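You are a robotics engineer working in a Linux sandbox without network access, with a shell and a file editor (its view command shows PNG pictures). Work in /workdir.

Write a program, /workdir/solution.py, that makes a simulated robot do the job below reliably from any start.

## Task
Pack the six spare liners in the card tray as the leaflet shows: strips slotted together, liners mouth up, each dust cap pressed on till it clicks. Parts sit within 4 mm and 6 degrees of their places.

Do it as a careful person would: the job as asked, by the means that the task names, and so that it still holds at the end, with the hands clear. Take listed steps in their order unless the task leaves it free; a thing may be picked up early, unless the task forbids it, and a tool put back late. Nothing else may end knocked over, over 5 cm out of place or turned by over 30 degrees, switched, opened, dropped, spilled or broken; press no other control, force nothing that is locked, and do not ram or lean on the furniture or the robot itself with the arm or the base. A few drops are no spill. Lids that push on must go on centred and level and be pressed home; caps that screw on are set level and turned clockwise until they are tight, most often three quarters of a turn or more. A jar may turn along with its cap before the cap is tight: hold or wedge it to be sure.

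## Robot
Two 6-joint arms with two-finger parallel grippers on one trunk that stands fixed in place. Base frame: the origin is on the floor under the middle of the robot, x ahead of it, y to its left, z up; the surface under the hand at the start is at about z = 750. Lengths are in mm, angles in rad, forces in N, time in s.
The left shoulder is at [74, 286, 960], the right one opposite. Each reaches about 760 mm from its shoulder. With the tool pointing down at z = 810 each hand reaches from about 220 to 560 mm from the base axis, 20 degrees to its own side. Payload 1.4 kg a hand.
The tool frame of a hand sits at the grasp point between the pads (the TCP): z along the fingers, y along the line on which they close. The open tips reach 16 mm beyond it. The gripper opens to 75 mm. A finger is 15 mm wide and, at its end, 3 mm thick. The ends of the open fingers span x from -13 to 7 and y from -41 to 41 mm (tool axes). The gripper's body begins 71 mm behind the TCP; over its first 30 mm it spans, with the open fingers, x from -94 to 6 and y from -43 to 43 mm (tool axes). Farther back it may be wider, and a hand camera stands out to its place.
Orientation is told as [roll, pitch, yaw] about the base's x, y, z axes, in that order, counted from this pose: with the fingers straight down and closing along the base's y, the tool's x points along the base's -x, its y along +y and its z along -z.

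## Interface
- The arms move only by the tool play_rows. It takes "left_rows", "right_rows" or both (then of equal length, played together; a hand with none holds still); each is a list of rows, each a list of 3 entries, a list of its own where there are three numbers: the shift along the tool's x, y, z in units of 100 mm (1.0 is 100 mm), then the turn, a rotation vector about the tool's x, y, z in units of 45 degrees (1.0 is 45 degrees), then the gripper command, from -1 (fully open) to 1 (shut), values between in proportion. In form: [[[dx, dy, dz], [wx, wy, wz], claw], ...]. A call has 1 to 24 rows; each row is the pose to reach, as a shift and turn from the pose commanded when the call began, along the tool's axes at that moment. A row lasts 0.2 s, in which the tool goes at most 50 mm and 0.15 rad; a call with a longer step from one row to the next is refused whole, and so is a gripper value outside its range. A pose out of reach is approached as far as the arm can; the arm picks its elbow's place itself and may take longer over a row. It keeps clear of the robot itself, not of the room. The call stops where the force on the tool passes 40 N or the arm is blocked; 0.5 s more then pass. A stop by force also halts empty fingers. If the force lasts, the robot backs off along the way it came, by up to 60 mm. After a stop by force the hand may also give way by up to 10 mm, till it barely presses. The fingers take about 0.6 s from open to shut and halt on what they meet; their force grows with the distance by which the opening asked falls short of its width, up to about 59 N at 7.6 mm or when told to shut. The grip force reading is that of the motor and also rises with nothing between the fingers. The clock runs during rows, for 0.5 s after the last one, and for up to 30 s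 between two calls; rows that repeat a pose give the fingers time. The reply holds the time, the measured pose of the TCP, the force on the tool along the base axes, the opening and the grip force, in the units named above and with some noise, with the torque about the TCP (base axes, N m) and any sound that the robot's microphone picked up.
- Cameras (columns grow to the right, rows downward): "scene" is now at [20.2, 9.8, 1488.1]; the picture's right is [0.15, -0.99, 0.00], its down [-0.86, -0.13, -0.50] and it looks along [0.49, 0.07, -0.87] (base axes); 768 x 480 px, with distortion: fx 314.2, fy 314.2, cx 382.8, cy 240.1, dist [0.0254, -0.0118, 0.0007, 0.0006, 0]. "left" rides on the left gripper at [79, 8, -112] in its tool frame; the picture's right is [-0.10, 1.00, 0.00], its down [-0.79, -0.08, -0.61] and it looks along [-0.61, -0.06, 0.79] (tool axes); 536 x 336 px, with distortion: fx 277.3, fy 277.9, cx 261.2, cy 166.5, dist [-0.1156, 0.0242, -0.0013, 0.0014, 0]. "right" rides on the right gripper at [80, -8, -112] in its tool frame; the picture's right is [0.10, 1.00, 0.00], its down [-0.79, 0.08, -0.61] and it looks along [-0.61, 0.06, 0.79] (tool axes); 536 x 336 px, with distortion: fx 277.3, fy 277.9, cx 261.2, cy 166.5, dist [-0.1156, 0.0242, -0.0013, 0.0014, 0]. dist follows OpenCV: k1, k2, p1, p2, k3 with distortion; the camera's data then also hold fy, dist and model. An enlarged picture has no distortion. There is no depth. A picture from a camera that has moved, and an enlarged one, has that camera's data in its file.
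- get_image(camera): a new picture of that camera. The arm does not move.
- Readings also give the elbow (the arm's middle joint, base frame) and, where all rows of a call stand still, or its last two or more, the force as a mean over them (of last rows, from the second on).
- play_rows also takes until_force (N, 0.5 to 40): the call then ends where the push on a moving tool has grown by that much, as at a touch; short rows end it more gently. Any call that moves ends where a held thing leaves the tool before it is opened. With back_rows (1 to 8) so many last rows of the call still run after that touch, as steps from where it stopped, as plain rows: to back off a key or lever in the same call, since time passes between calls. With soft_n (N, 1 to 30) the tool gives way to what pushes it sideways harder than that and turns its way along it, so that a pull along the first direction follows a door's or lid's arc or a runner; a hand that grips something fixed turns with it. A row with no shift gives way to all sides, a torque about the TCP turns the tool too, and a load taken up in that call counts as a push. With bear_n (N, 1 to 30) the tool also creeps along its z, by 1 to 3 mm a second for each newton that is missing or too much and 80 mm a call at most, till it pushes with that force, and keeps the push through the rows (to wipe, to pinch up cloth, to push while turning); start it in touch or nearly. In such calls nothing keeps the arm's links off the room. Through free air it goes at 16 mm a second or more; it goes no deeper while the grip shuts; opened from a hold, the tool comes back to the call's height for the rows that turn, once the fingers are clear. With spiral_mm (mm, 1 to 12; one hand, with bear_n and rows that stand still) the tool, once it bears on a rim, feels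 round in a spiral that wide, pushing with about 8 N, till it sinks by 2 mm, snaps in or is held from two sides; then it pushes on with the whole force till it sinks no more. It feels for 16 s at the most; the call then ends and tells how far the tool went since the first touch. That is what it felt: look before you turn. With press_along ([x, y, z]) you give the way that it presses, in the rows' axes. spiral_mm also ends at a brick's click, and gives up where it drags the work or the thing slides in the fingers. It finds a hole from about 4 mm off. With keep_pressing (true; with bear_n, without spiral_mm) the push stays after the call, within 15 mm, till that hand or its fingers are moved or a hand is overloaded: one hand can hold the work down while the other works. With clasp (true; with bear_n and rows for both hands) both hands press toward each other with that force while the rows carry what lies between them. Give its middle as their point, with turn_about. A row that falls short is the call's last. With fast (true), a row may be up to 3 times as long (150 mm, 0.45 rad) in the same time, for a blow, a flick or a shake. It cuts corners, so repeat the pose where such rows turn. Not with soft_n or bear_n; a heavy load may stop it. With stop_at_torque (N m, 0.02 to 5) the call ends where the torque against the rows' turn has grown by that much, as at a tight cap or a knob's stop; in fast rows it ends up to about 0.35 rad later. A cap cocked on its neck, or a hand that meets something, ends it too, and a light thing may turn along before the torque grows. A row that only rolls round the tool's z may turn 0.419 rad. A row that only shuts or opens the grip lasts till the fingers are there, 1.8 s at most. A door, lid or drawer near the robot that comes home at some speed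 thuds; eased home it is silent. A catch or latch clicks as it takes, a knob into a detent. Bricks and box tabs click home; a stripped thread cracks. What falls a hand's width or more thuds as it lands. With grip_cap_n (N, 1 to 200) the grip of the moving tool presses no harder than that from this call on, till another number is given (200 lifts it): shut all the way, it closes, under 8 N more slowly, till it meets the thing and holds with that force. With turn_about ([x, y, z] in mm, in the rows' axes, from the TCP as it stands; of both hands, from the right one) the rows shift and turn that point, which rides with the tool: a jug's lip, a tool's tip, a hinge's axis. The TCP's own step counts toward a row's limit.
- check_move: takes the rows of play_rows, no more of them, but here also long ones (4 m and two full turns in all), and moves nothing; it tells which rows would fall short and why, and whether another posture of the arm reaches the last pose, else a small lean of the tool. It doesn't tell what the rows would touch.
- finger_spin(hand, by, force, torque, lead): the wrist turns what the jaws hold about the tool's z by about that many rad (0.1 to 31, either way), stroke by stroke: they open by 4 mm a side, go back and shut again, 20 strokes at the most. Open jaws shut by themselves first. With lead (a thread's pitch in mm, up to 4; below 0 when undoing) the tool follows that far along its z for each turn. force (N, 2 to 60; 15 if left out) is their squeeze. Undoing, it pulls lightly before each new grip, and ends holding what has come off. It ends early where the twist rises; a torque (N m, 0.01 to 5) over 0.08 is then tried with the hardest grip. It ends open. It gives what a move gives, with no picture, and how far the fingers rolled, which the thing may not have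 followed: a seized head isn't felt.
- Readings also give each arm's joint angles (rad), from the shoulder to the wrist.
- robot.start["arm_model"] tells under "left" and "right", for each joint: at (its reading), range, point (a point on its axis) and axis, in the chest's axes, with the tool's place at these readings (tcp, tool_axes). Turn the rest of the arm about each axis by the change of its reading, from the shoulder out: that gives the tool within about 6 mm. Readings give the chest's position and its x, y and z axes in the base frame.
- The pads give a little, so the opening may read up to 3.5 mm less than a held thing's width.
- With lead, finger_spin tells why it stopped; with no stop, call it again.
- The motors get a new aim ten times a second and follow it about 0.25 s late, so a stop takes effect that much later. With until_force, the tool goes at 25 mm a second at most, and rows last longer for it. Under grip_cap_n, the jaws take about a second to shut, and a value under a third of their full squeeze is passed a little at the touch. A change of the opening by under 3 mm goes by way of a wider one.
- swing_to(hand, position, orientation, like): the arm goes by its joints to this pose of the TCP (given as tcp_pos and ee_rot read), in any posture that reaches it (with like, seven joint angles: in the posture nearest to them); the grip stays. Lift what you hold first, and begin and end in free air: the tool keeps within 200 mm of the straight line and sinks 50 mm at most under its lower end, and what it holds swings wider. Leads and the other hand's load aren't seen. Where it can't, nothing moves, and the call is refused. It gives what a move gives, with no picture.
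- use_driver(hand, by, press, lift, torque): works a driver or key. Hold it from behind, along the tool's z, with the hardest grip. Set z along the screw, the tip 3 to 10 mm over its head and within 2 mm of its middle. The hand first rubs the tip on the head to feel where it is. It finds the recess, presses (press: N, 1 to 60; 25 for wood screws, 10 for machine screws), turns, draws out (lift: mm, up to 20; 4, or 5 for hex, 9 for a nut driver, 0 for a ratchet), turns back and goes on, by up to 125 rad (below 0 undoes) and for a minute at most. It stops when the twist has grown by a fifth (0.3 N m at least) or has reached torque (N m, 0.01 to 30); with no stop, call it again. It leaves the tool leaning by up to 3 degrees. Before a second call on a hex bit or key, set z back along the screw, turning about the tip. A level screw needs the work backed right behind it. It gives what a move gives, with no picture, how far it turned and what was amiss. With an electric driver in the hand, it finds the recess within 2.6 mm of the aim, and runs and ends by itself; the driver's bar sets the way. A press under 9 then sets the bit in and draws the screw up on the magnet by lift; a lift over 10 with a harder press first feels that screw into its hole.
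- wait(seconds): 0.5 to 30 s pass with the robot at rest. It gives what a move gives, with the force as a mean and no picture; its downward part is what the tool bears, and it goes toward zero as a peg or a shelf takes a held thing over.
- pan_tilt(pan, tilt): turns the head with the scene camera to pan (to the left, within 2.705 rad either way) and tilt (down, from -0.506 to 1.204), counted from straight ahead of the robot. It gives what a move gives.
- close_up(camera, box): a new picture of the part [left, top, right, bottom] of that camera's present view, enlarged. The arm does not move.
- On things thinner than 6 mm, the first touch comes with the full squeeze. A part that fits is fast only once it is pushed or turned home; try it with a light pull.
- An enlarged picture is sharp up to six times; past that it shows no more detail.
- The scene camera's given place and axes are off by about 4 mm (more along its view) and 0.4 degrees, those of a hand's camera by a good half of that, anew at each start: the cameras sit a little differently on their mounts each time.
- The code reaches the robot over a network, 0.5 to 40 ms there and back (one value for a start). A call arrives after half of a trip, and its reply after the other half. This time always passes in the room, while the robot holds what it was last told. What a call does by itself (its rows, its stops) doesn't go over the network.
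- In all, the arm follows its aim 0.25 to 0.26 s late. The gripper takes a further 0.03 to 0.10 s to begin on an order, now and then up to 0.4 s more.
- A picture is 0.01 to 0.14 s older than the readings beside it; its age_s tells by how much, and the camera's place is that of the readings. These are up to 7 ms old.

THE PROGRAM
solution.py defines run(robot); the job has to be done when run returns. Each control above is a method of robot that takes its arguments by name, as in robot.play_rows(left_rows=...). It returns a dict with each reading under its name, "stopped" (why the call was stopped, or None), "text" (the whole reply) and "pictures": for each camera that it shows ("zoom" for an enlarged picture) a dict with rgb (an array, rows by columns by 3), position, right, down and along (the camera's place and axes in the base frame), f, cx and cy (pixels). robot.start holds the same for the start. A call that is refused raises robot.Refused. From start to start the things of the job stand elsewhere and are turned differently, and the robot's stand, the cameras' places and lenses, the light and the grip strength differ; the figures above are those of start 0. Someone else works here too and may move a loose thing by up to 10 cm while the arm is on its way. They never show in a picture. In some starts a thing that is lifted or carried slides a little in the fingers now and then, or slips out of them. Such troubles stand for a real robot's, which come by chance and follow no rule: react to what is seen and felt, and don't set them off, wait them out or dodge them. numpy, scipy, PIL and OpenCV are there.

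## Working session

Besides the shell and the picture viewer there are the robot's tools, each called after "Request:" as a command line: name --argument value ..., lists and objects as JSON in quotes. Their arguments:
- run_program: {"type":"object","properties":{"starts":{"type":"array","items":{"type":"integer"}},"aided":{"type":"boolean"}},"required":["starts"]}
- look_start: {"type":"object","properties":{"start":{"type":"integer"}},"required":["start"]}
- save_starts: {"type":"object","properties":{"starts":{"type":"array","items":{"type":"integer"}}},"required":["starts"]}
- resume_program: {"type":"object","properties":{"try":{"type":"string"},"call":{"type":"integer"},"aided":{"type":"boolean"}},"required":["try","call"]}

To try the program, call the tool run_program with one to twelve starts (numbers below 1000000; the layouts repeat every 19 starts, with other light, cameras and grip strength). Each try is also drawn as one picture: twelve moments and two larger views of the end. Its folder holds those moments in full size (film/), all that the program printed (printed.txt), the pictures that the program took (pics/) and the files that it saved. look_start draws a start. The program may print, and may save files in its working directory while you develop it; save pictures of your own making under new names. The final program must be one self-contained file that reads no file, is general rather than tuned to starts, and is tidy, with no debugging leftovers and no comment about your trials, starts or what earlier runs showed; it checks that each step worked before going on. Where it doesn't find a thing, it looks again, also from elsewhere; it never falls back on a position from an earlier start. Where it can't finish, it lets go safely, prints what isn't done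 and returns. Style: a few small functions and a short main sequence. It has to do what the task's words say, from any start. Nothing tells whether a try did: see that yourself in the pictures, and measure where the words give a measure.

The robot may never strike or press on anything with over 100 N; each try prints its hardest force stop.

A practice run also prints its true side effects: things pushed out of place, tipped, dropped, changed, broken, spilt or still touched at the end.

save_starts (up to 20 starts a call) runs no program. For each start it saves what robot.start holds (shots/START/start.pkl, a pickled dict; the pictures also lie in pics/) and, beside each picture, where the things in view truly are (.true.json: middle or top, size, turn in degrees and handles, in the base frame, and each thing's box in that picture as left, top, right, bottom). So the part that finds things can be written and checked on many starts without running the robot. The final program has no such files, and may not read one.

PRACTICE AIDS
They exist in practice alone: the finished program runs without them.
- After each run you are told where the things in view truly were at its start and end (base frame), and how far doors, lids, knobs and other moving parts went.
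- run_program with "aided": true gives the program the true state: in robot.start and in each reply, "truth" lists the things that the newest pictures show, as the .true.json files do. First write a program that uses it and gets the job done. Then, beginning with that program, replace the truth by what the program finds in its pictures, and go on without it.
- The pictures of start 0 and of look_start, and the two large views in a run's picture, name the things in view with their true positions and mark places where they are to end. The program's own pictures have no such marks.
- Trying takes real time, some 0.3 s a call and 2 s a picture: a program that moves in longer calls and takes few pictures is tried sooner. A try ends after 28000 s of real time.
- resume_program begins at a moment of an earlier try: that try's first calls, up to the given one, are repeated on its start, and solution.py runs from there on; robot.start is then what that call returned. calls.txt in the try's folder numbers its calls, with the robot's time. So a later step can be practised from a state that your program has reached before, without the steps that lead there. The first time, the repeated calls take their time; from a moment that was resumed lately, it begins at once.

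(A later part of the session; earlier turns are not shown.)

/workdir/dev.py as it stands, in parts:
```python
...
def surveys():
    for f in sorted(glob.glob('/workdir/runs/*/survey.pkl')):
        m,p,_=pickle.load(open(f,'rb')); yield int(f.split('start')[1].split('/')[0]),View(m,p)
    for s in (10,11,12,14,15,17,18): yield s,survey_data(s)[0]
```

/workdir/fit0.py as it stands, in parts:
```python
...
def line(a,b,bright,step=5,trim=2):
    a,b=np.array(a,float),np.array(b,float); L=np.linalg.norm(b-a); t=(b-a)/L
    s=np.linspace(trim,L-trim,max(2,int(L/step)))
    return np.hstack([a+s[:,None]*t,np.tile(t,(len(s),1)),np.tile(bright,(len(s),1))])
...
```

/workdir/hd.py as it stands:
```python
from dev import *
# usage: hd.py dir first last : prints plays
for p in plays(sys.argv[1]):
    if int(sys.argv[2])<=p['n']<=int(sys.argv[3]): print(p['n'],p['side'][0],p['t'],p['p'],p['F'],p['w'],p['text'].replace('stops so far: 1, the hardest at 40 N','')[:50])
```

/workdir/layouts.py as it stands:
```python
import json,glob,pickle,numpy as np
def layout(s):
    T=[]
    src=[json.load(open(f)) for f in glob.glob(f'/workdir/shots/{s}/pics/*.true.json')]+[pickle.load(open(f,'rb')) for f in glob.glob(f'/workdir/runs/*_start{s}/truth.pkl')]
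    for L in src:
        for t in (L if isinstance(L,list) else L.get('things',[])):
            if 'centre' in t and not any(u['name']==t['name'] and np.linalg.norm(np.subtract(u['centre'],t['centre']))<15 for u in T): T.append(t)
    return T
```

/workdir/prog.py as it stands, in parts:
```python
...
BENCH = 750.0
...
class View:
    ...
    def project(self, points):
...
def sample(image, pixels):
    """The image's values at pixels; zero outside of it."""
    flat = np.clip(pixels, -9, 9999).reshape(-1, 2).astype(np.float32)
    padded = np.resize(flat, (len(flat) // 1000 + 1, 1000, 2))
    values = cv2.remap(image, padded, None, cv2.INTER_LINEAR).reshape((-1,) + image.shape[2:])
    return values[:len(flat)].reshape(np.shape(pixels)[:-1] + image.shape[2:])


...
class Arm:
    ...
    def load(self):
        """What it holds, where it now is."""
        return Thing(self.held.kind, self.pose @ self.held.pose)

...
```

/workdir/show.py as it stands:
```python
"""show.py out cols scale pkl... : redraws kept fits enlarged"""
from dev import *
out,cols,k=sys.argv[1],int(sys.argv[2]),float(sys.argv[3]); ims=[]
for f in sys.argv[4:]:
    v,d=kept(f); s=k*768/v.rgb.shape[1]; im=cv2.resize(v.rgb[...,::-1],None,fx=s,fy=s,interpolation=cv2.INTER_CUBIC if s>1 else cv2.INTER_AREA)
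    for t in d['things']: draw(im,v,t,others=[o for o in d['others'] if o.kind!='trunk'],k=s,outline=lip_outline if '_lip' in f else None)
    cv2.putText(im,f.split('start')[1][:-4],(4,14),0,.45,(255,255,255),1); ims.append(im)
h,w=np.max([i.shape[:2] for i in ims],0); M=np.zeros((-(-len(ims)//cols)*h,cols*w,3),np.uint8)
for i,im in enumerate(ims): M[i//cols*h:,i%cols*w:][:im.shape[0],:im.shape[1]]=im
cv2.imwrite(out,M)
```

```bash
cd /workdir && grep -A8 -m1 'right long strip' runs/033_start4/log.txt | ./lg 130; for s in 1 12; do grep -A16 -m1 'right long strip' runs/033_start$s/log.txt | grep -v '_tray\]' | ./lg; done; ./sm 033_start1 100; ./sm 033_start12 100 | tail -8; sed -n '/tilt90/,/DONE liner/p' runs/033_start7/log.txt | ./lg | head -50
```

```text
PLAN #80 t187 right long strip 7.14 [668 -116 756] -> [457 60 753] pitch [45.9 40]
  [018_see] [4.8 -1.2 -1.6 0.1 -0.1 -0.1] 0.85 123 err[6.4 -1.2 -1.2] tilt 1/0
gripped 6.30 [-1.1 4.7 -1.5]
   ! 92 stopped in row 9 (right hand): the held thing left the tool; the commanded pose is now the measured one
SETBACK #92 t216 the right arm stopped in row 9 (right hand): the held thing left the tool; the commanded pose is now the measured
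  [019_headtray] [2.4 2.2 -0.2 0.3 -0.2 0.5] 0.95 373 err[7.1 3.4 -0.2] tilt 0/0
  [020_stock] missing [1, 0, 0, 0]
SETBACK #102 t227 no further long strip is in sight @ 
  [021_headtray] [0 0 -0.2 0.3 -0.2 0] 0.95 373 err[7.2 3.4 -0.2] tilt 0/0
PLAN #79 t185 right long strip 2.52 [606 -176 756] -> [446 63 753] pitch [40 40]
  [018_see] [0.9 1.7 -0.9 0.1 -0.1 0.4] 0.72 96 err[-1.9 -7.3 -1.1] tilt 0/0
gripped 1.80 [1.3 4.4 0.5]
lifted 1.80 [0.2 -0.3 6.9] [-7.8 -0.7 -1.1]
  [020_far_strip] [3.9 -2.5 -9.9 -0.5 0 0.4] 0.95 191 err[-3.4 -5.7 -0.1] tilt 1/1
rubbed [1.4 1.6] [-4.3 -6.2] [0.7 9.3]
ends 0 [1.2 1.5] [-2.9 -2.4] [-2.3 9]
rubbed [-0.5 -0.3] [2.8 2.2] [-4.6 4.5]
ends 0 [0.5 0.9] [3.4 3.3] [-11.6 0.5]
rubbed [0 0.3] [2.9 4.7] [-14.5 -3]
ends 1 [1.6 1.7] [2.2 2.2] [-14 -8.1]
PLAN #77 t185 right long strip 3.66 [604 -268 756] -> [434 -8 753] pitch [22.8 20]
  [018_see] [-0.2 -2.3 -0.1 0.2 0 0.1] 0.87 125 err[-8 2.4 -0.4] tilt 0/0
gripped 4.00 [-0.3 6.1 1.3]
lifted 2.20 [2.7 1.3 2.7] [9.1 -0.5 -0.3]
  [020_far_strip] [0 0.5 -7.3 -0.3 -0.5 -0.2] 0.99 201 err[-8.1 3.2 2.4] tilt 1/1
stood [370 -150 750] [-0.4 -1.2 1.9] [-0.9 -0.4 6.4]
gripped 1.90 [0.9 0 0.7]
  [022_far_strip] [1.2 0.3 -6.3 -0.3 0.1 -0.1] 0.96 186 err[-8 3 2.1] tilt 0/0
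rubbed [-1 -0.7] [3 3.3] [1.2 12.4]
ends 0 [-1.8 -1.3] [3.7 3.8] [-1.5 12.4]
rubbed [0.2 0.3] [-1.5 -1.1] [-2 6]
#62 left tray 10.21 [487 121] -> [447 61] [0.8 0.8]
#79 right long strip 2.52 [606 -176] -> [446 63] [40 40]
#132 right short strip 0.92 [516 -177] -> [432 97] [29.9 30]
#192 right short strip 0.82 [561 -177] -> [427 38] [24.9 25]
SETBACK #247 the short strip does not find its grooves @ put_strip find_grooves
#251 right short strip 0.00 [-6 0 72] tilt155 -> [431 47] [179.2 24.7]
#304 t558
#304 left liner 2.11 [621 169] -> [270 150] [30 30]
#325 left cap 2.59 [612 88] -> [270 390] [30 30]
   ! 348 heard: thud
#349 left tray 0.00 [427 87] -> [479 117] [0.8 0.8]
#364 left liner 0.21 [676 329] -> [506 51] [40 40]
#388 left liner 0.20 [476 576] -> [510 117] [30 30]
#415 left liner 0.21 [379 324] -> [514 181] [30 30]
#442 left liner 0.19 [347 202] -> [439 57] [30 30]
#467 left liner 0.20 [330 470] -> [444 121] [30 30]
#491 left liner 0.21 [270 150] -> [448 186] [30 30]
SETBACK #494 a liner is not where it was @ fetch pick_up approach see
SETBACK #515 a fallen liner is not where it was @ fetch study
SETBACK #535 a fallen liner is not where it was @ fetch study
SETBACK #555 a fallen liner is not where it was @ fetch study
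SETBACK #574 a fallen liner is not where it was @ fetch study
SETBACK #593 a fallen liner is not where it was @ fetch study
END 593 1215.5 200
#378 left liner 5.54 [621 260] tilt90 -> [259 424] [36.2 36.2]
SETBACK #407 a fallen liner is not where it was @ fetch study
SETBACK #415 no further liner is in sight @ 
SETBACK #422 no further liner is in sight @ 
SETBACK #429 no further liner is in sight @ 
SETBACK #436 no further liner is in sight @ 
SETBACK #443 no further liner is in sight @ 
END 443 865.4 128
PLAN #326 t648 left liner 4.94 [583 209 778] tilt90 -> [301 476 778] pitch [35 35]
  [065_see] [2 -3.7 3.3 -0.7 0.6 -0.2] 0.82 56 err[-0.6 8.3 -2.2] tilt 91/90
gripped 55.30 [0.9 0.3 1.1]
lifted 55.30 [4 -1.5 -1.1] [1.3 -0.6 -3.8]
  [066_held] [10.9 -1.3 11.7 -0.3 -7.5 0] 0.48 24 err[-8.8 16.8 1.1] tilt 83/91
SETBACK #341 t691 the liner does not sit in the fingers as it did @ set_down seen_grip
  [067_headtray] [0 0 0.4 -1.2 -0.3 0] 0.97 205 err[3.2 7 0.4] tilt 1/0
PLAN #343 t693 left liner 4.29 [37 0 -23] tilt55 -> [301 476 778] pitch [179.2 35.2]
  [068_held] [-6 -1.1 4 0 7 0] 0.48 32 err[-4.7 10.1 1.4] tilt 97/91
SETBACK #345 t702 the liner does not sit in the fingers as it did @ set_down seen_grip
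  [069_headtray] [0 0 0.4 -1.2 -0.3 0] 0.98 208 err[3.2 7 0.4] tilt 1/0
PLAN #347 t704 left liner 4.29 [37 0 -23] tilt55 -> [301 476 778] pitch [179.2 35.2]
  [070_held] [10.6 -1.3 11.6 -0.2 -7.4 0] 0.47 24 err[-9 16.2 1.6] tilt 83/91
SETBACK #349 t714 the liner does not sit in the fingers as it did @ set_down seen_grip
  [071_headtray] [0 0 0.4 -1.2 -0.3 0] 0.98 205 err[3.2 7 0.4] tilt 1/0
PLAN #351 t716 left liner 4.29 [37 0 -23] tilt55 -> [301 476 778] pitch [179.2 35.2]
  [072_held] [-6.4 -1.3 4 0 7.2 0] 0.44 29 err[-5.4 10.8 2.7] tilt 97/91
SETBACK #353 t724 the liner does not sit in the fingers as it did @ set_down seen_grip
  [073_headtray] [0 0 0.4 -1.2 -0.3 0] 0.97 206 err[3.2 7 0.4] tilt 1/0
PLAN #355 t726 left liner 4.29 [37 0 -23] tilt55 -> [301 476 778] pitch [179.2 35.2]
  [074_held] [10.5 -1.4 11.5 -0.4 -7.3 0] 0.53 26 err[-7.3 15.9 1.9] tilt 83/90
down [-3.1 -2.5 5.4] [0.3 -1.4 7.5]
  [077_study] 1.18 err[-9 8.8 -0.5] tilt 90/90
PLAN #376 t775 left liner 2.47 [295 457 778] tilt90 -> [414 122 753] pitch [35 55]
  [078_see] [-0.6 -0.4 -4.1 -1 0.1 0.1] 0.81 48 err[-7.6 4.9 0] tilt 90/90
gripped 55.90 [-0.2 -1.3 0.5]
lifted 55.90 [1.1 1.2 2.4] [1.3 1.1 -1.7]
  [079_headtray] [0 0 0.3 -1.2 -0.2 0] 0.98 175 err[3.2 7 0.3] tilt 1/0
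  [080_held] [6.7 -0.8 5.4 -0.2 0.3 0] 0.72 28 err[5.8 1.1 5.2] tilt 0/2
down [-0.4 -0.3 0.4] [-0.3 0.2 1.4]
down [0.3 -0.5 0.3] [-1.7 0.8 0]
down [-0.4 -1 0.5] [-0.3 0.4 1.6]
down [0.9 -0.8 2.1] [-0.3 -0.2 1.4]
down [4.5 -2.6 9.3] [-2.6 0.2 4.4]
DONE liner err[-58.9 5 -0.5] tilt 0/0
```

```bash
cd /workdir && cat > t.py <<'E'
from dev import *
I={}
for s,v in surveys():
    if s%19 in I: continue
    P=np.stack(np.meshgrid(np.arange(900,100,-4.),np.arange(800,-700,-4.),[BENCH],indexing='ij'),-1)[:,:,0]
    im=sample(v.rgb,v.project(P))[...,::-1].copy()
    for x in (200,300): cv2.line(im,(0,(900-x)//4),(400,(900-x)//4),(255,0,255))
    cv2.putText(im,str(s%19),(4,16),0,.55,(255,255,255),1); I[s%19]=im
I=[I[k] for k in sorted(I)][:16]
cv2.imwrite('v/b.png',np.vstack([np.hstack(I[i:i+4]) for i in range(0,16,4)]))
E
python3 t.py
```

```text
(no output)
```

View /workdir/v/b.png

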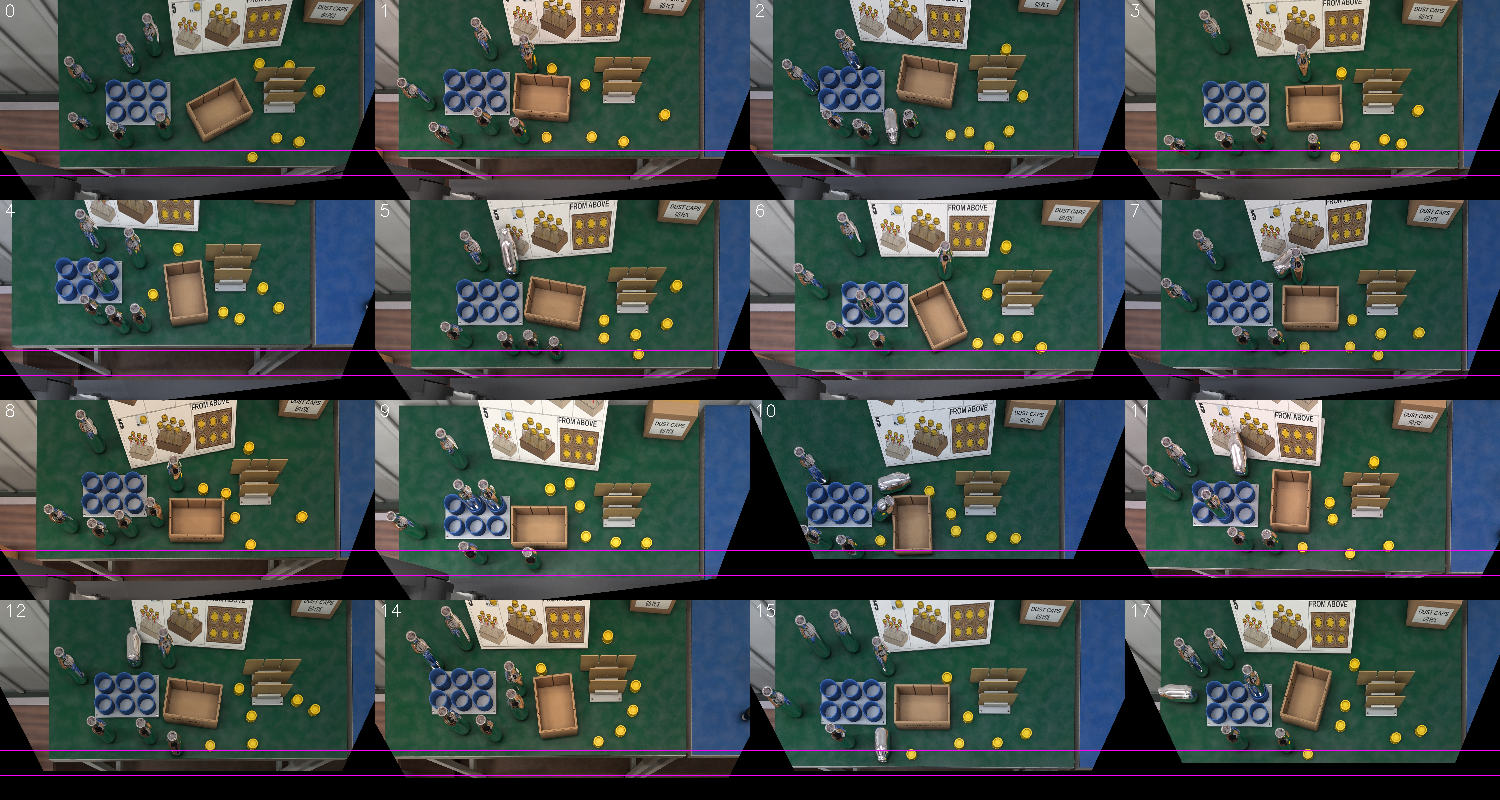

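```bash
cd /workdir && sed -n '/tilt90/,/SETBACK/p' runs/033_start12/log.txt | ./lg | head -12; python3 hd.py runs/033_start12 390 401; python3 - <<'E'
import glob,pickle,sys; sys.path.insert(0,'/workdir')
for f in sorted(glob.glob('/workdir/runs/033_start12/k/*.pkl'))[-16:-9]:
    print(f[-14:],[(t['centre'],t['tilt']) for t in pickle.load(open(f,'rb'))['truth'] if 'liner' in t['name'] and t['tilt']>20])
E
python3 show.py v/b.png 3 0.6 runs/033_start7/k/066_held.pkl runs/033_start7/k/080_held.pkl runs/033_start7/k/065_see.pkl; sed -n '/PLAN #192/,/DONE/p' runs/033_start1/log.txt | grep -v '_tray\]' | ./lg | head -50
```

```text
PLAN #378 t752 left liner 5.54 [621 260 778] tilt90 -> [259 424 778] pitch [36.2 36.2]
  [071_see] [3.7 -0.7 6.3 0.2 0.9 -0.1] 0.74 50 err[-10.1 6.8 -4.2] tilt 91/90
gripped 56.10 [1.5 -0.3 0]
lifted 56.10 [3.7 -0.7 0.7] [3.9 0.3 -2.3]
  [072_held] [20 -2.6 15.4 -4.8 -17.1 0] 0.59 29 err[-1.1 -7.6 2.7] tilt 73/89
down [-0.2 0.7 7.7] [-2.6 -0.6 6.7]
   ! 397 heard: crash
  [075_study] 0.26 err[-219.6 329.9 -37.5] tilt 90/0
SETBACK #407 t823 a fallen liner is not where it was @ fetch study
390 l 788.8 [284.8, 379.9, 818.7] [-0.5, 0.0, -0.6] 56.1 
392 l 793.0 [281.6, 392.1, 802.8] [0.0, 0.4, 0.1] 56.1 
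393 l 795.1 [282.3, 392.5, 794.1] [-2.6, -0.6, 6.7] 56.1 
394 l 796.7 [281.9, 392.0, 794.5] [-2.2, 0.1, 1.3] 56.1 
395 l 798.3 [281.8, 391.7, 794.6] [-2.5, -1.1, 1.8] 56.1 
396 l 799.9 [282.1, 392.1, 794.6] [0.2, 0.7, -0.1] 75.0 
397 l 803.2 [288.2, 423.1, 879.4] [0.4, -0.5, -1.0] 75.0 heard: crash
398 l 807.3 [253.2, 366.0, 924.4] [3.0, 2.2, 1.1] 75.0 
399 l 809.0 [255.7, 357.7, 926.8] [0.6, 1.7, 0.6] 75.0 
401 l 812.0 [144.1, 414.9, 932.2] [0.2, 0.5, 1.1] 75.0 
/070_study.pkl [([700.0, 255.0, 778.0], 90)]
/k/071_see.pkl [([700.0, 255.0, 778.0], 90)]
k/072_held.pkl [([296.0, 366.0, 814.0], 89)]
/073_study.pkl [([5256.0, -13958.0, -59953.0], 42)]
/074_study.pkl [([5256.0, -13958.0, -59953.0], 42)]
/075_study.pkl [([5256.0, -13958.0, -59953.0], 42)]
6_headtray.pkl [([5256.0, -13958.0, -59953.0], 42)]
PLAN #192 t373 right short strip 0.82 [561 -177 756] -> [427 38 753] pitch [24.9 25]
  [042_see] [8 -5.5 -0.8 -0.4 -0.1 -0.2] 0.74 115 err[-8.8 -14.4 -0.8] tilt 1/0
gripped 2.00 [0.3 -1.7 0.9]
lifted 2.00 [1.2 0.9 -0.2] [6.9 -0.1 -0.1]
  [044_far_strip] [-5.4 -2.1 -9.9 -0.2 0.4 0.7] 0.86 126 err[-2.2 -6 -1.5] tilt 0/0
rubbed [-1 -0.5] [-1.5 -3.4] [-1.5 9.2]
ends 0 [0 0.6] [-2.6 -4.1] [-4.3 8.5]
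rubbed [-1.3 -0.9] [1.2 -1.1] [-3.4 6.7]
ends 0 [-0.7 0] [-0.3 -1.2] [-3 10.6]
rubbed [3.4 3.7] [4.9 3.2] [-3.4 5.9]
ends 0 [3.7 4.3] [3.3 1.9] [-4.2 7.9]
rubbed [-3.1 -2.7] [-0.4 -2.1] [-3.5 6.4]
ends 0 [-2.7 -2] [-2.1 -3.1] [-3.2 10.3]
SETBACK #247 t463 the short strip does not find its grooves @ put_strip find_grooves
  [053_headtray] [-1.8 -4.6 0.1 -0.1 0 0] 0.99 182 err[-4.6 -6.2 0.1] tilt 0/0
PLAN #251 t469 right short strip 0.00 [-6 0 72] tilt155 -> [431 47 753] pitch [179.2 24.7]
  [055_far_strip] [-0.1 -1.8 0 -0.3 -0.1 0.6] 0.89 135 err[-1 -6 -3] tilt 1/1
rubbed [1.4 1.8] [4.8 4.1] [-0.4 9.2]
ends 0 [2.5 3] [2.1 2] [-4.1 8]
rubbed [-1.7 -1.3] [1 -1.2] [-3.4 6.9]
ends 0 [-0.4 0.3] [-1 -1.8] [-2.8 10.7]
rubbed [-1.3 -0.9] [-0.7 -1.7] [-3.3 7.4]
ends 0 [-0.4 0.3] [-2.5 -3] [-3.3 10.3]
rubbed [-1.5 -1.1] [3.3 1.4] [-6.5 3.4]
ends 0 [-0.2 0.4] [2.6 2.9] [-15.3 -2.9]
rubbed [-2.4 -1.8] [3.7 4.6] [-20.7 -8]
ends 1 [0.3 0.4] [3 4.1] [-17.9 -12.8]
down 22 22.77 [-0.6 -0.4 0.5]
down 5 5.82 [-1.1 0.4 1.1]
down -5 -1.80 [-0.5 -0.2 2.9]
DONE short strip err[-7.3 -5.9 -9] tilt 0/1
```

View /workdir/v/b.png

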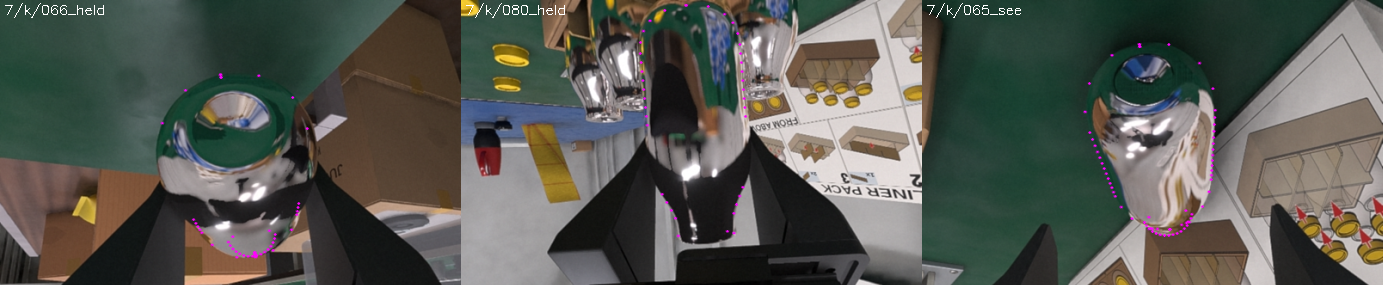

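```bash
cd /workdir && python3 hd.py runs/033_start4 84 92; python3 hd.py runs/033_start12 81 90;  python3 hd.py runs/033_start1 83 92
```

```text
84 r 202.2 [648.6, -156.8, 913.2] [-2.9, 0.2, 0.0] 75.1 
85 r 203.9 [643.0, -160.8, 860.8] [-8.1, 0.6, 0.0] 75.1 
87 r 205.2 [647.4, -154.4, 850.3] [-1.5, -0.4, 0.6] 30.7 
88 r 206.9 [654.3, -140.9, 839.0] [-5.3, -1.2, 1.0] 30.7 
89 r 208.8 [663.8, -130.0, 831.4] [-7.2, -1.4, 0.5] 30.7 
90 r 210.5 [663.7, -127.2, 823.8] [-3.9, -1.0, 0.0] 30.7 
91 r 213.3 [658.1, -126.7, 823.3] [-9.7, -1.5, 2.7] 6.3 
92 r 215.5 [657.0, -127.9, 837.2] [0.6, -0.5, 1.3] 0.0 stopped in row 9 (right hand): the held thing left
81 r 201.4 [606.4, -288.5, 932.5] [1.9, 0.1, 1.4] 75.0 
82 r 203.1 [601.8, -287.3, 876.4] [0.6, 0.0, 1.7] 75.0 
84 r 204.5 [600.8, -281.2, 858.5] [2.2, 0.9, 0.9] 30.4 
85 r 206.0 [607.8, -275.1, 848.0] [-2.6, 0.5, 1.1] 30.4 
86 r 207.7 [612.9, -268.9, 835.4] [-1.0, -0.8, 1.0] 30.4 
87 r 209.5 [614.9, -266.2, 826.5] [-3.8, -0.3, -0.1] 30.4 
88 r 212.9 [608.3, -265.5, 825.1] [-4.3, -0.8, 3.4] 4.0 
89 r 216.0 [610.8, -264.2, 862.9] [9.1, -0.5, -0.3] 2.2 
90 r 217.3 [610.3, -263.8, 862.1] [1.6, -0.1, -1.2] 1.6 
83 r 200.8 [619.3, -206.1, 910.4] [0.3, 0.0, -0.5] 75.0 
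84 r 202.5 [614.1, -200.7, 877.8] [2.1, -0.7, 0.4] 75.0 
86 r 204.1 [614.3, -191.7, 851.2] [5.5, -1.3, -0.1] 30.2 
87 r 205.6 [618.3, -178.2, 840.9] [7.2, -0.6, 0.5] 30.2 
88 r 207.3 [619.9, -167.8, 832.6] [8.0, -0.5, -0.5] 30.2 
89 r 209.0 [621.8, -163.4, 829.9] [-5.4, -2.1, -1.3] 30.2 
90 r 209.9 [617.9, -162.5, 820.5] [3.9, -0.9, 0.1] 30.2 
91 r 211.1 [623.8, -161.7, 837.6] [-8.8, 0.3, 0.2] 30.2 
92 r 212.0 [618.7, -163.9, 822.8] [3.2, 0.3, 0.1] 30.2 
```

```bash
cd /workdir && ls && wc -l src/*.py && cat src/a_geometry.py src/b_things.py
```

```text
__pycache__
bak
build.py
dev.py
ed.py
exp_strip.py
fit0.py
harness.py
hd.py
kin.py
layouts.py
lg
maps.py
mont.py
pics
plan_test.py
prog.py
runs
shots
show.py
sm
solution.py
src
start0
survey_test.py
t.py
v
vis.py
whole.py
  131 src/a_geometry.py
  202 src/b_things.py
  215 src/c_vision.py
  174 src/d_survey.py
  212 src/e_arm.py
  207 src/f_plan.py
  334 src/g_cell.py
  181 src/h_handling.py
  139 src/i_strips.py
  149 src/j_main.py
 1944 total
"""Packs six glass liners in the card tray: strips first, then the liners, then the dust caps.

Lengths are in mm and angles in rad. A pose is a 4 x 4 matrix in the base frame; most functions
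take whole arrays of poses. Every part's frame lies at the middle of its underside, z up.
"""
import collections
import copy
import itertools

import cv2
import numpy as np
from scipy.spatial.transform import Rotation

DEG = np.pi / 180
X, Y, Z = np.eye(3)
BENCH = 750.0


class Trouble(Exception):
    """A step did not work out; the message says what was seen or felt."""


# ---------------------------------------------------------------- poses

def shift(*offset):
    """The pose shifted by a vector, or by x, y and z."""
    offset = np.asarray(offset[0] if len(offset) == 1 else np.stack(np.broadcast_arrays(*offset), -1), float)
    out = np.tile(np.eye(4), offset.shape[:-1] + (1, 1))
    out[..., :3, 3] = offset
    return out


def turn(axis, angle=1.0):
    """The pose turned by the rotation vector axis * angle."""
    vector = np.asarray(axis, float) * np.asarray(angle, float)[..., None]
    out = shift(vector * 0)
    out[..., :3, :3] = Rotation.from_rotvec(vector.reshape(-1, 3)).as_matrix().reshape(vector.shape + (3,))
    return out


def nudge(step):
    """The pose of six numbers: a shift and a rotation vector."""
    step = np.asarray(step, float)
    return shift(step[..., :3]) @ turn(step[..., 3:])


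def as_step(pose):
    vector = Rotation.from_matrix(pose[..., :3, :3].reshape(-1, 3, 3)).as_rotvec()
    return np.concatenate([origin(pose), vector.reshape(origin(pose).shape)], -1)


def between(start, end, share):
    """The poses on the straight way from one pose to another."""
    return start @ nudge(as_step(inverse(start) @ end) * np.asarray(share)[..., None])


def inverse(pose):
    return np.linalg.inv(pose)


def origin(pose):
    return pose[..., :3, 3]


def carry(pose, points):
    """Points given in the pose's frame, in the frame around it."""
    moved = np.asarray(points, float) @ np.swapaxes(pose[..., :3, :3], -1, -2)
    return moved + (origin(pose) if np.ndim(points) == 1 or pose.ndim == 2 else origin(pose)[..., None, :])


def length(vectors):
    return np.linalg.norm(vectors, axis=-1)


def unit(vectors):
    return vectors / (length(vectors)[..., None] + 1e-12)


def heading(vector):
    return np.arctan2(vector[..., 1], vector[..., 0])


def tilt(pose):
    return np.arccos(np.clip(pose[..., 2, 2], -1, 1))


def levelled(pose, height):
    """The pose standing level at a height, with the same place and heading."""
    return shift(pose[0, 3], pose[1, 3], height) @ turn(Z, heading(pose[:3, 0]))


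def grid(*ranges):
    """One flat array for each range, together holding all their combinations."""
    return [a.ravel() for a in np.meshgrid(*ranges, indexing="ij")]


# ---------------------------------------------------------------- kinematics

# Joints are counted from the pose with the upper arm upright and the hand straight ahead, alike for both arms.
JOINT_AXES = np.array([Z, Y, Y, Y, Z, X])
LINKS = np.array([[0, 0, 0], [20, 0, 0], [0, 0, 264], [245, 0, 60], [74, 0, 0], [0, 0, 0.0]])
WRIST_TO_TOOL = shift(166.3, 0, -44) @ turn(Y, 90 * DEG)
JOINT_LOW = np.array([-2.5, -1.53, -1.2, -1.53, -1.3, -2.05])
JOINT_HIGH = np.array([2.5, 2.05, 1.48, 1.53, 1.3, 2.05])
DOWN = turn(Y, np.pi)


def joint_frames(base, joints):
    """The frames of the six joints, followed by that of the tool."""
    frames = [shift(base)]
    for i in range(6):
        frames.append(frames[-1] @ shift(LINKS[i]) @ turn(JOINT_AXES[i], joints[..., i]))
    return frames[1:] + [frames[-1] @ WRIST_TO_TOOL]


def solve_joints(base, tool):
    """The elbow-up joint angles of tool poses; NaN where the arm is too short."""
    hand = tool @ inverse(WRIST_TO_TOOL)
    pan = heading(origin(hand) - base)
    hand = turn(Z, -pan) @ shift(-base) @ hand
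    pitch = np.arctan2(-hand[..., 2, 0], hand[..., 0, 0])
    swing = np.arcsin(np.clip(hand[..., 1, 0], -1, 1))
    roll = np.arctan2(-hand[..., 1, 2], hand[..., 1, 1])
    out = hand[..., 0, 3] - LINKS[1, 0] - LINKS[4, 0] * np.cos(pitch)
    up = hand[..., 2, 3] + LINKS[4, 0] * np.sin(pitch)
    upper, fore = length(LINKS[2:4])
    with np.errstate(invalid="ignore"):
        bend = np.arccos((out ** 2 + up ** 2 - upper ** 2 - fore ** 2) / (2 * upper * fore))
    shoulder = np.arctan2(out, up) - np.arctan2(fore * np.sin(bend), upper + fore * np.cos(bend))
    elbow = bend - np.arctan2(LINKS[3, 0], LINKS[3, 2])
    return np.stack([pan, shoulder, elbow, pitch - shoulder - elbow, swing, roll], -1)


# ---------------------------------------------------------------- the things and their shapes

LINER_HEIGHT, LINER_WEIGHT = 125.0, 2.3
CAP_HEIGHT, CAP_RADIUS, CAP_DEPTH = 15.0, 19.8, 8.5
STRIP_HEIGHT, TRAY_HEIGHT, CARD, CELL = 66.0, 54.0, 3.0, 65.0
PLATE, RING_PITCH = 6.0, 82.0
STRIP_LENGTH = {"long strip": 200.0, "short strip": 135.0}

# Round things as (height, radius) pairs, the others as boxes of (low corner, high corner).
PROFILES = {
    "liner": np.array([(0, 15), (0.6, 18), (2, 21), (3.7, 23.4), (6, 25.5), (9.5, 27.4), (15, 28.5), (78, 28.5),
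                       (84, 27.9), (90, 26.5), (98, 23.5), (108, 19), (116, 16), (120, 15.7), (125, 16.5)]),
    "cap": np.array([(0, 20), (15, 19.3)]),
}
BOXES = {
    "tray": [((-104, -71.5, 0), (-96, 71.5, 54)), ((96, -71.5, 0), (104, 71.5, 54)),
             ((-104, -71.5, 0), (104, -63.5, 54)), ((-104, 63.5, 0), (104, 71.5, 54)), ((-96, -63.5, 0), (96, 63.5, 3))],
    "long strip": [((-100, -1.5, 0), (100, 1.5, 66))],
    "short strip": [((-67.5, -1.5, 0), (67.5, 1.5, 66))],
    "holder": [((-62, -79, 0), (62, 79, 6)), ((-45, -53, 0), (45, 53, 24))],
    "rack": [((-128, -85, 0), (128, 85, 6)), ((-116, -75, 0), (116, 75, 32))],
    "leaflet": [((0, -210, 0), (40, 210, 300))],
    "clutter": [((-600, -300, 0), (600, 0, 260))],
    "trunk": [((-200, -130, 0), (110, 130, 900))],
    "deck": [((-200, -400, 0), (130, 400, 130))],
}


class Thing:
    def __init__(self, kind, pose):
        self.kind, self.pose = kind, pose

    def distance(self, points):
        """How far points are from its surface; below zero inside."""
        local = carry(inverse(self.pose), points)
        if self.kind in PROFILES:
            heights, radii = PROFILES[self.kind].T
            sideways = np.hypot(local[..., 0], local[..., 1]) - np.interp(local[..., 2], heights, radii)
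            gaps = [np.stack([sideways, np.abs(local[..., 2] - heights[-1] / 2) - heights[-1] / 2], -1)]
        else:
            gaps = [np.maximum(low - local, local - high) for low, high in np.array(BOXES[self.kind])]
        return np.min([length(np.maximum(gap, 0)) + np.minimum(gap.max(-1), 0) for gap in gaps], 0)

    def spheres(self):
        """Its rough shape as spheres (x, y, z, radius)."""
        if self.kind in STRIP_LENGTH:
            x, z = grid(np.linspace(-0.5, 0.5, 9) * STRIP_LENGTH[self.kind], [2, STRIP_HEIGHT])
            shape = np.c_[x, 0 * x, z, 0 * x + 2]
        elif self.kind == "tray":
            rim = [(x, y) for x, y in zip(*grid(np.linspace(-100, 100, 13), np.linspace(-67.5, 67.5, 9))) if abs(x) > 99 or abs(y) > 67]
            shape = np.array([(x, y, z, 4) for x, y in rim for z in (5, 30, 50)])
        elif self.kind == "liner":
            shape = np.array([(0, 0, 26, 28.5), (0, 0, 53, 28.5), (0, 0, 80, 28.5), (0, 0, 112, 18)])
        else:
            shape = np.array([(x, y, 7.5, 9) for x, y in ((11, 0), (-11, 0), (0, 11), (0, -11))])
        return np.c_[carry(self.pose, shape[:, :3]), shape[:, 3]]

    def hull(self, margin):
        """Points whose convex hull holds it."""
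        if self.kind in PROFILES:
            heights, radii = PROFILES[self.kind].T
            heights = heights + np.interp(heights, heights[[0, -1]], (-margin, margin))
            parts = [circle(radius + margin, height, 0, 16)[:, :3] for height, radius in zip(heights, radii)]
        else:
            parts = [np.stack(grid(*zip(low - margin, high + margin)), -1) for low, high in np.array(BOXES[self.kind])]
        return carry(self.pose, np.vstack(parts))

    def hides(self, eye, points, margin):
        """Which points it covers as seen from the eye, when grown by the margin."""
        eye, points = carry(inverse(self.pose), eye), carry(inverse(self.pose), points)
        rays = eye - points + 1e-9
        if self.kind in PROFILES:
            heights, radii = PROFILES[self.kind].T
            levels = np.linspace(0, heights[-1], 26)[:, None]
            share = (levels - points[:, 2]) / rays[:, 2]
            off_axis = length(points[:, :2] + share[..., None] * rays[:, :2])
            return ((share > 0) & (share < 1) & (off_axis < np.interp(levels, heights, radii) + margin)).any(0)
        corners = np.array(BOXES[self.kind]) + [[-margin], [margin]]
        share = (corners[:, :, None] - points) / rays
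        return (np.maximum(share.min(1).max(-1), 0) < np.minimum(share.max(1).min(-1), 1)).any(0)


# An outline is a row for each sample of an edge: its point, its direction, and the way to
# its brighter side (zero where either side may be the brighter).

def straight(start, end, bright=(0, 0, 0), step=4.0, trim=2.5):
    start, end = np.asarray(start, float), np.asarray(end, float)
    size, along = length(end - start), unit(end - start)
    points = start + np.linspace(trim, size - trim, max(2, int(size / step)))[:, None] * along
    return np.hstack([points, np.tile(np.r_[along, bright], (len(points), 1))])


def circle(radius, height, bright_outside, count=48, centre=(0, 0, 0)):
    out = carry(turn(Z, np.arange(count) * 2 * np.pi / count), X)
    return np.hstack([out * radius + Z * height + centre, np.cross(Z, out), out * bright_outside])


def moved_outline(pose, edges):
    return np.hstack([carry(pose, edges[:, :3]), edges[:, 3:6] @ pose[:3, :3].T, edges[:, 6:] @ pose[:3, :3].T])


def tray_outline(eye):
    edges, top = [], Z * TRAY_HEIGHT
    for out, along, inner, half, grooves in ((X, Y, 96, 63.5, [0]), (Y, X, 63.5, 96, [-CELL / 2, CELL / 2])):
        for side in (out, -out):
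            wall, face = side * inner, side * (inner + 8)
            if eye @ side < inner + 8:
                rim = face - side * 0.3 + Z * (TRAY_HEIGHT - 0.3)
                edges.append(straight(rim - along * (half + 6), rim + along * (half + 6), -side))
            else:
                edges.append(straight(face - along * (half + 6) + Z / 2, face + along * (half + 6) + Z / 2, Z))
            stops = [-half, *grooves, half]
            inside_seen = eye @ side < inner - 10
            for a, b in zip(stops, stops[1:]):
                edges.append(straight(wall + along * a + top, wall + along * b + top, side * inside_seen, trim=4))
            for at, way in itertools.product(grooves if inside_seen else [], (along, -along)):
                foot = wall + along * at + way * 1.9
                edges.append(straight(foot + Z * 6, foot + top, way))
    return np.vstack(edges)


def strip_outline(kind, eye):
    half, top = STRIP_LENGTH[kind] / 2, Z * STRIP_HEIGHT
    near = Y * np.sign(eye[1]) * CARD / 2
    spans = [(-half, -37), (-28, 28), (37, half)] if kind == "long strip" else [(-half, half)]
    edges = [straight(X * a + face + top, X * b + face + top, -face, 3.0, 4) for a, b in spans for face in (near, -near)]
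    for end in (X * half, -X * half):
        for face in (near, -near) if eye @ unit(end) > half else (near,):
            edges.append(straight(end + face, end + face + top, step=3.0, trim=4))
    if abs(eye[1]) > CARD:
        edges.append(straight(near - X * half, near + X * half, step=3.0, trim=4))
    return np.vstack(edges)


HOLDER_SLOTS = [("short strip", shift(0, -45, PLATE)), ("short strip", shift(0, 0, PLATE)),
                ("long strip", shift(0, 45, PLATE))]
RINGS = np.array([(x * RING_PITCH, y * RING_PITCH / 2, 0) for x in (-1, 0, 1) for y in (-1, 1)])


def holder_outline(eye):
    """The three strips as they stand in their holder."""
    edges = np.vstack([moved_outline(at, strip_outline(kind, eye - origin(at))) for kind, at in HOLDER_SLOTS])
    return edges[~np.any([Thing(kind, at).hides(eye, edges[:, :3], -0.3) for kind, at in HOLDER_SLOTS], 0)]


def rack_outline(eye):
    return np.vstack([circle(radius, 32, 0, 24, centre) for centre in RINGS for radius in (31, 34)])


def leaflet_outline(eye):
    left, right, up = Y * 210, -Y * 210, 130 * Z
    return np.vstack([straight(left, right, up), straight(left, left + up, -Y), straight(right, right + up, Y)])


def arcs(eye, bright_outside, count, *rows):
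    """Parts of circles, each given by radius, height and the least and most that it faces the eye."""
    circles = [circle(radius, height, bright_outside, count) for radius, height, _, _ in rows]
    facing = unit(circles[0][:, :2]) @ unit(eye[:2])
    return np.vstack([edges[(facing >= least) & (facing <= most)] for edges, (_, _, least, most) in zip(circles, rows)])


def cap_silhouette(eye):
    return arcs(eye, -1, 72, (CAP_RADIUS, 0, 0.05, 1), (19.3, 14.3, -1, -0.15))


def cap_outline(eye):
    """The foot, the bevelled top and its sunken middle."""
    return arcs(eye, 0, 48, (CAP_RADIUS, 1.6, 0.1, 1), (19.3, 14, -1, 1), (18.3, 15, 0, 1), (14.8, 15, -1, 1), (14.6, 11, -1, -0.3))


def lip_outline(eye):
    """The outer and the inner silhouette of the rolled lip; the eye may be an array of points."""
    middle = circle(14.75, LINER_HEIGHT - 2, 0, 36)
    out = unit(np.cross(middle[:, 3:6], eye[..., None, :] - middle[:, :3]))
    return np.concatenate([middle + np.concatenate([side * out, 0 * out, 0 * out], -1) for side in (2, -2)], -2)


def flank_outline(eye):
    """The silhouette of a liner's body; the eye may be an array of points."""
    heights = np.tile(np.r_[1, 2.5, 5, 8, 12:116:5], 2)
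    radii, above = (np.interp(heights + rise, *PROFILES["liner"].T) for rise in (0, 0.1))
    slopes = (above - radii) * 10
    aside = np.arccos(np.clip((radii + slopes * (eye[..., 2:] - heights)) / length(eye[..., None, :2]), -1, 1))
    angles = heading(eye)[..., None] + aside * np.repeat([1, -1], len(heights) // 2)
    out = np.stack([np.cos(angles), np.sin(angles), 0 * angles], -1)
    points = out * radii[:, None] + Z * heights[:, None]
    return np.concatenate([points, unit(np.cross(out - Z * slopes[:, None], points - eye[..., None, :])), 0 * out], -1)


def liner_outline(eye):
    """The flanks and the lip; of a lip seen from the side, only its crest."""
    lip, above = lip_outline(eye), unit(eye - LINER_HEIGHT * Z)[2]
    if above < 0.4:
        lip = lip[(lip[:, 2] > LINER_HEIGHT - 2) & (above * (lip[:, :2] @ eye[:2]) < 0)]
    return np.vstack([lip, flank_outline(eye)])


OUTLINES = {"tray": tray_outline, "holder": holder_outline, "rack": rack_outline, "leaflet": leaflet_outline,
            "cap": cap_outline, "liner": liner_outline, "long strip": lambda eye: strip_outline("long strip", eye),
            "short strip": lambda eye: strip_outline("short strip", eye)}
```

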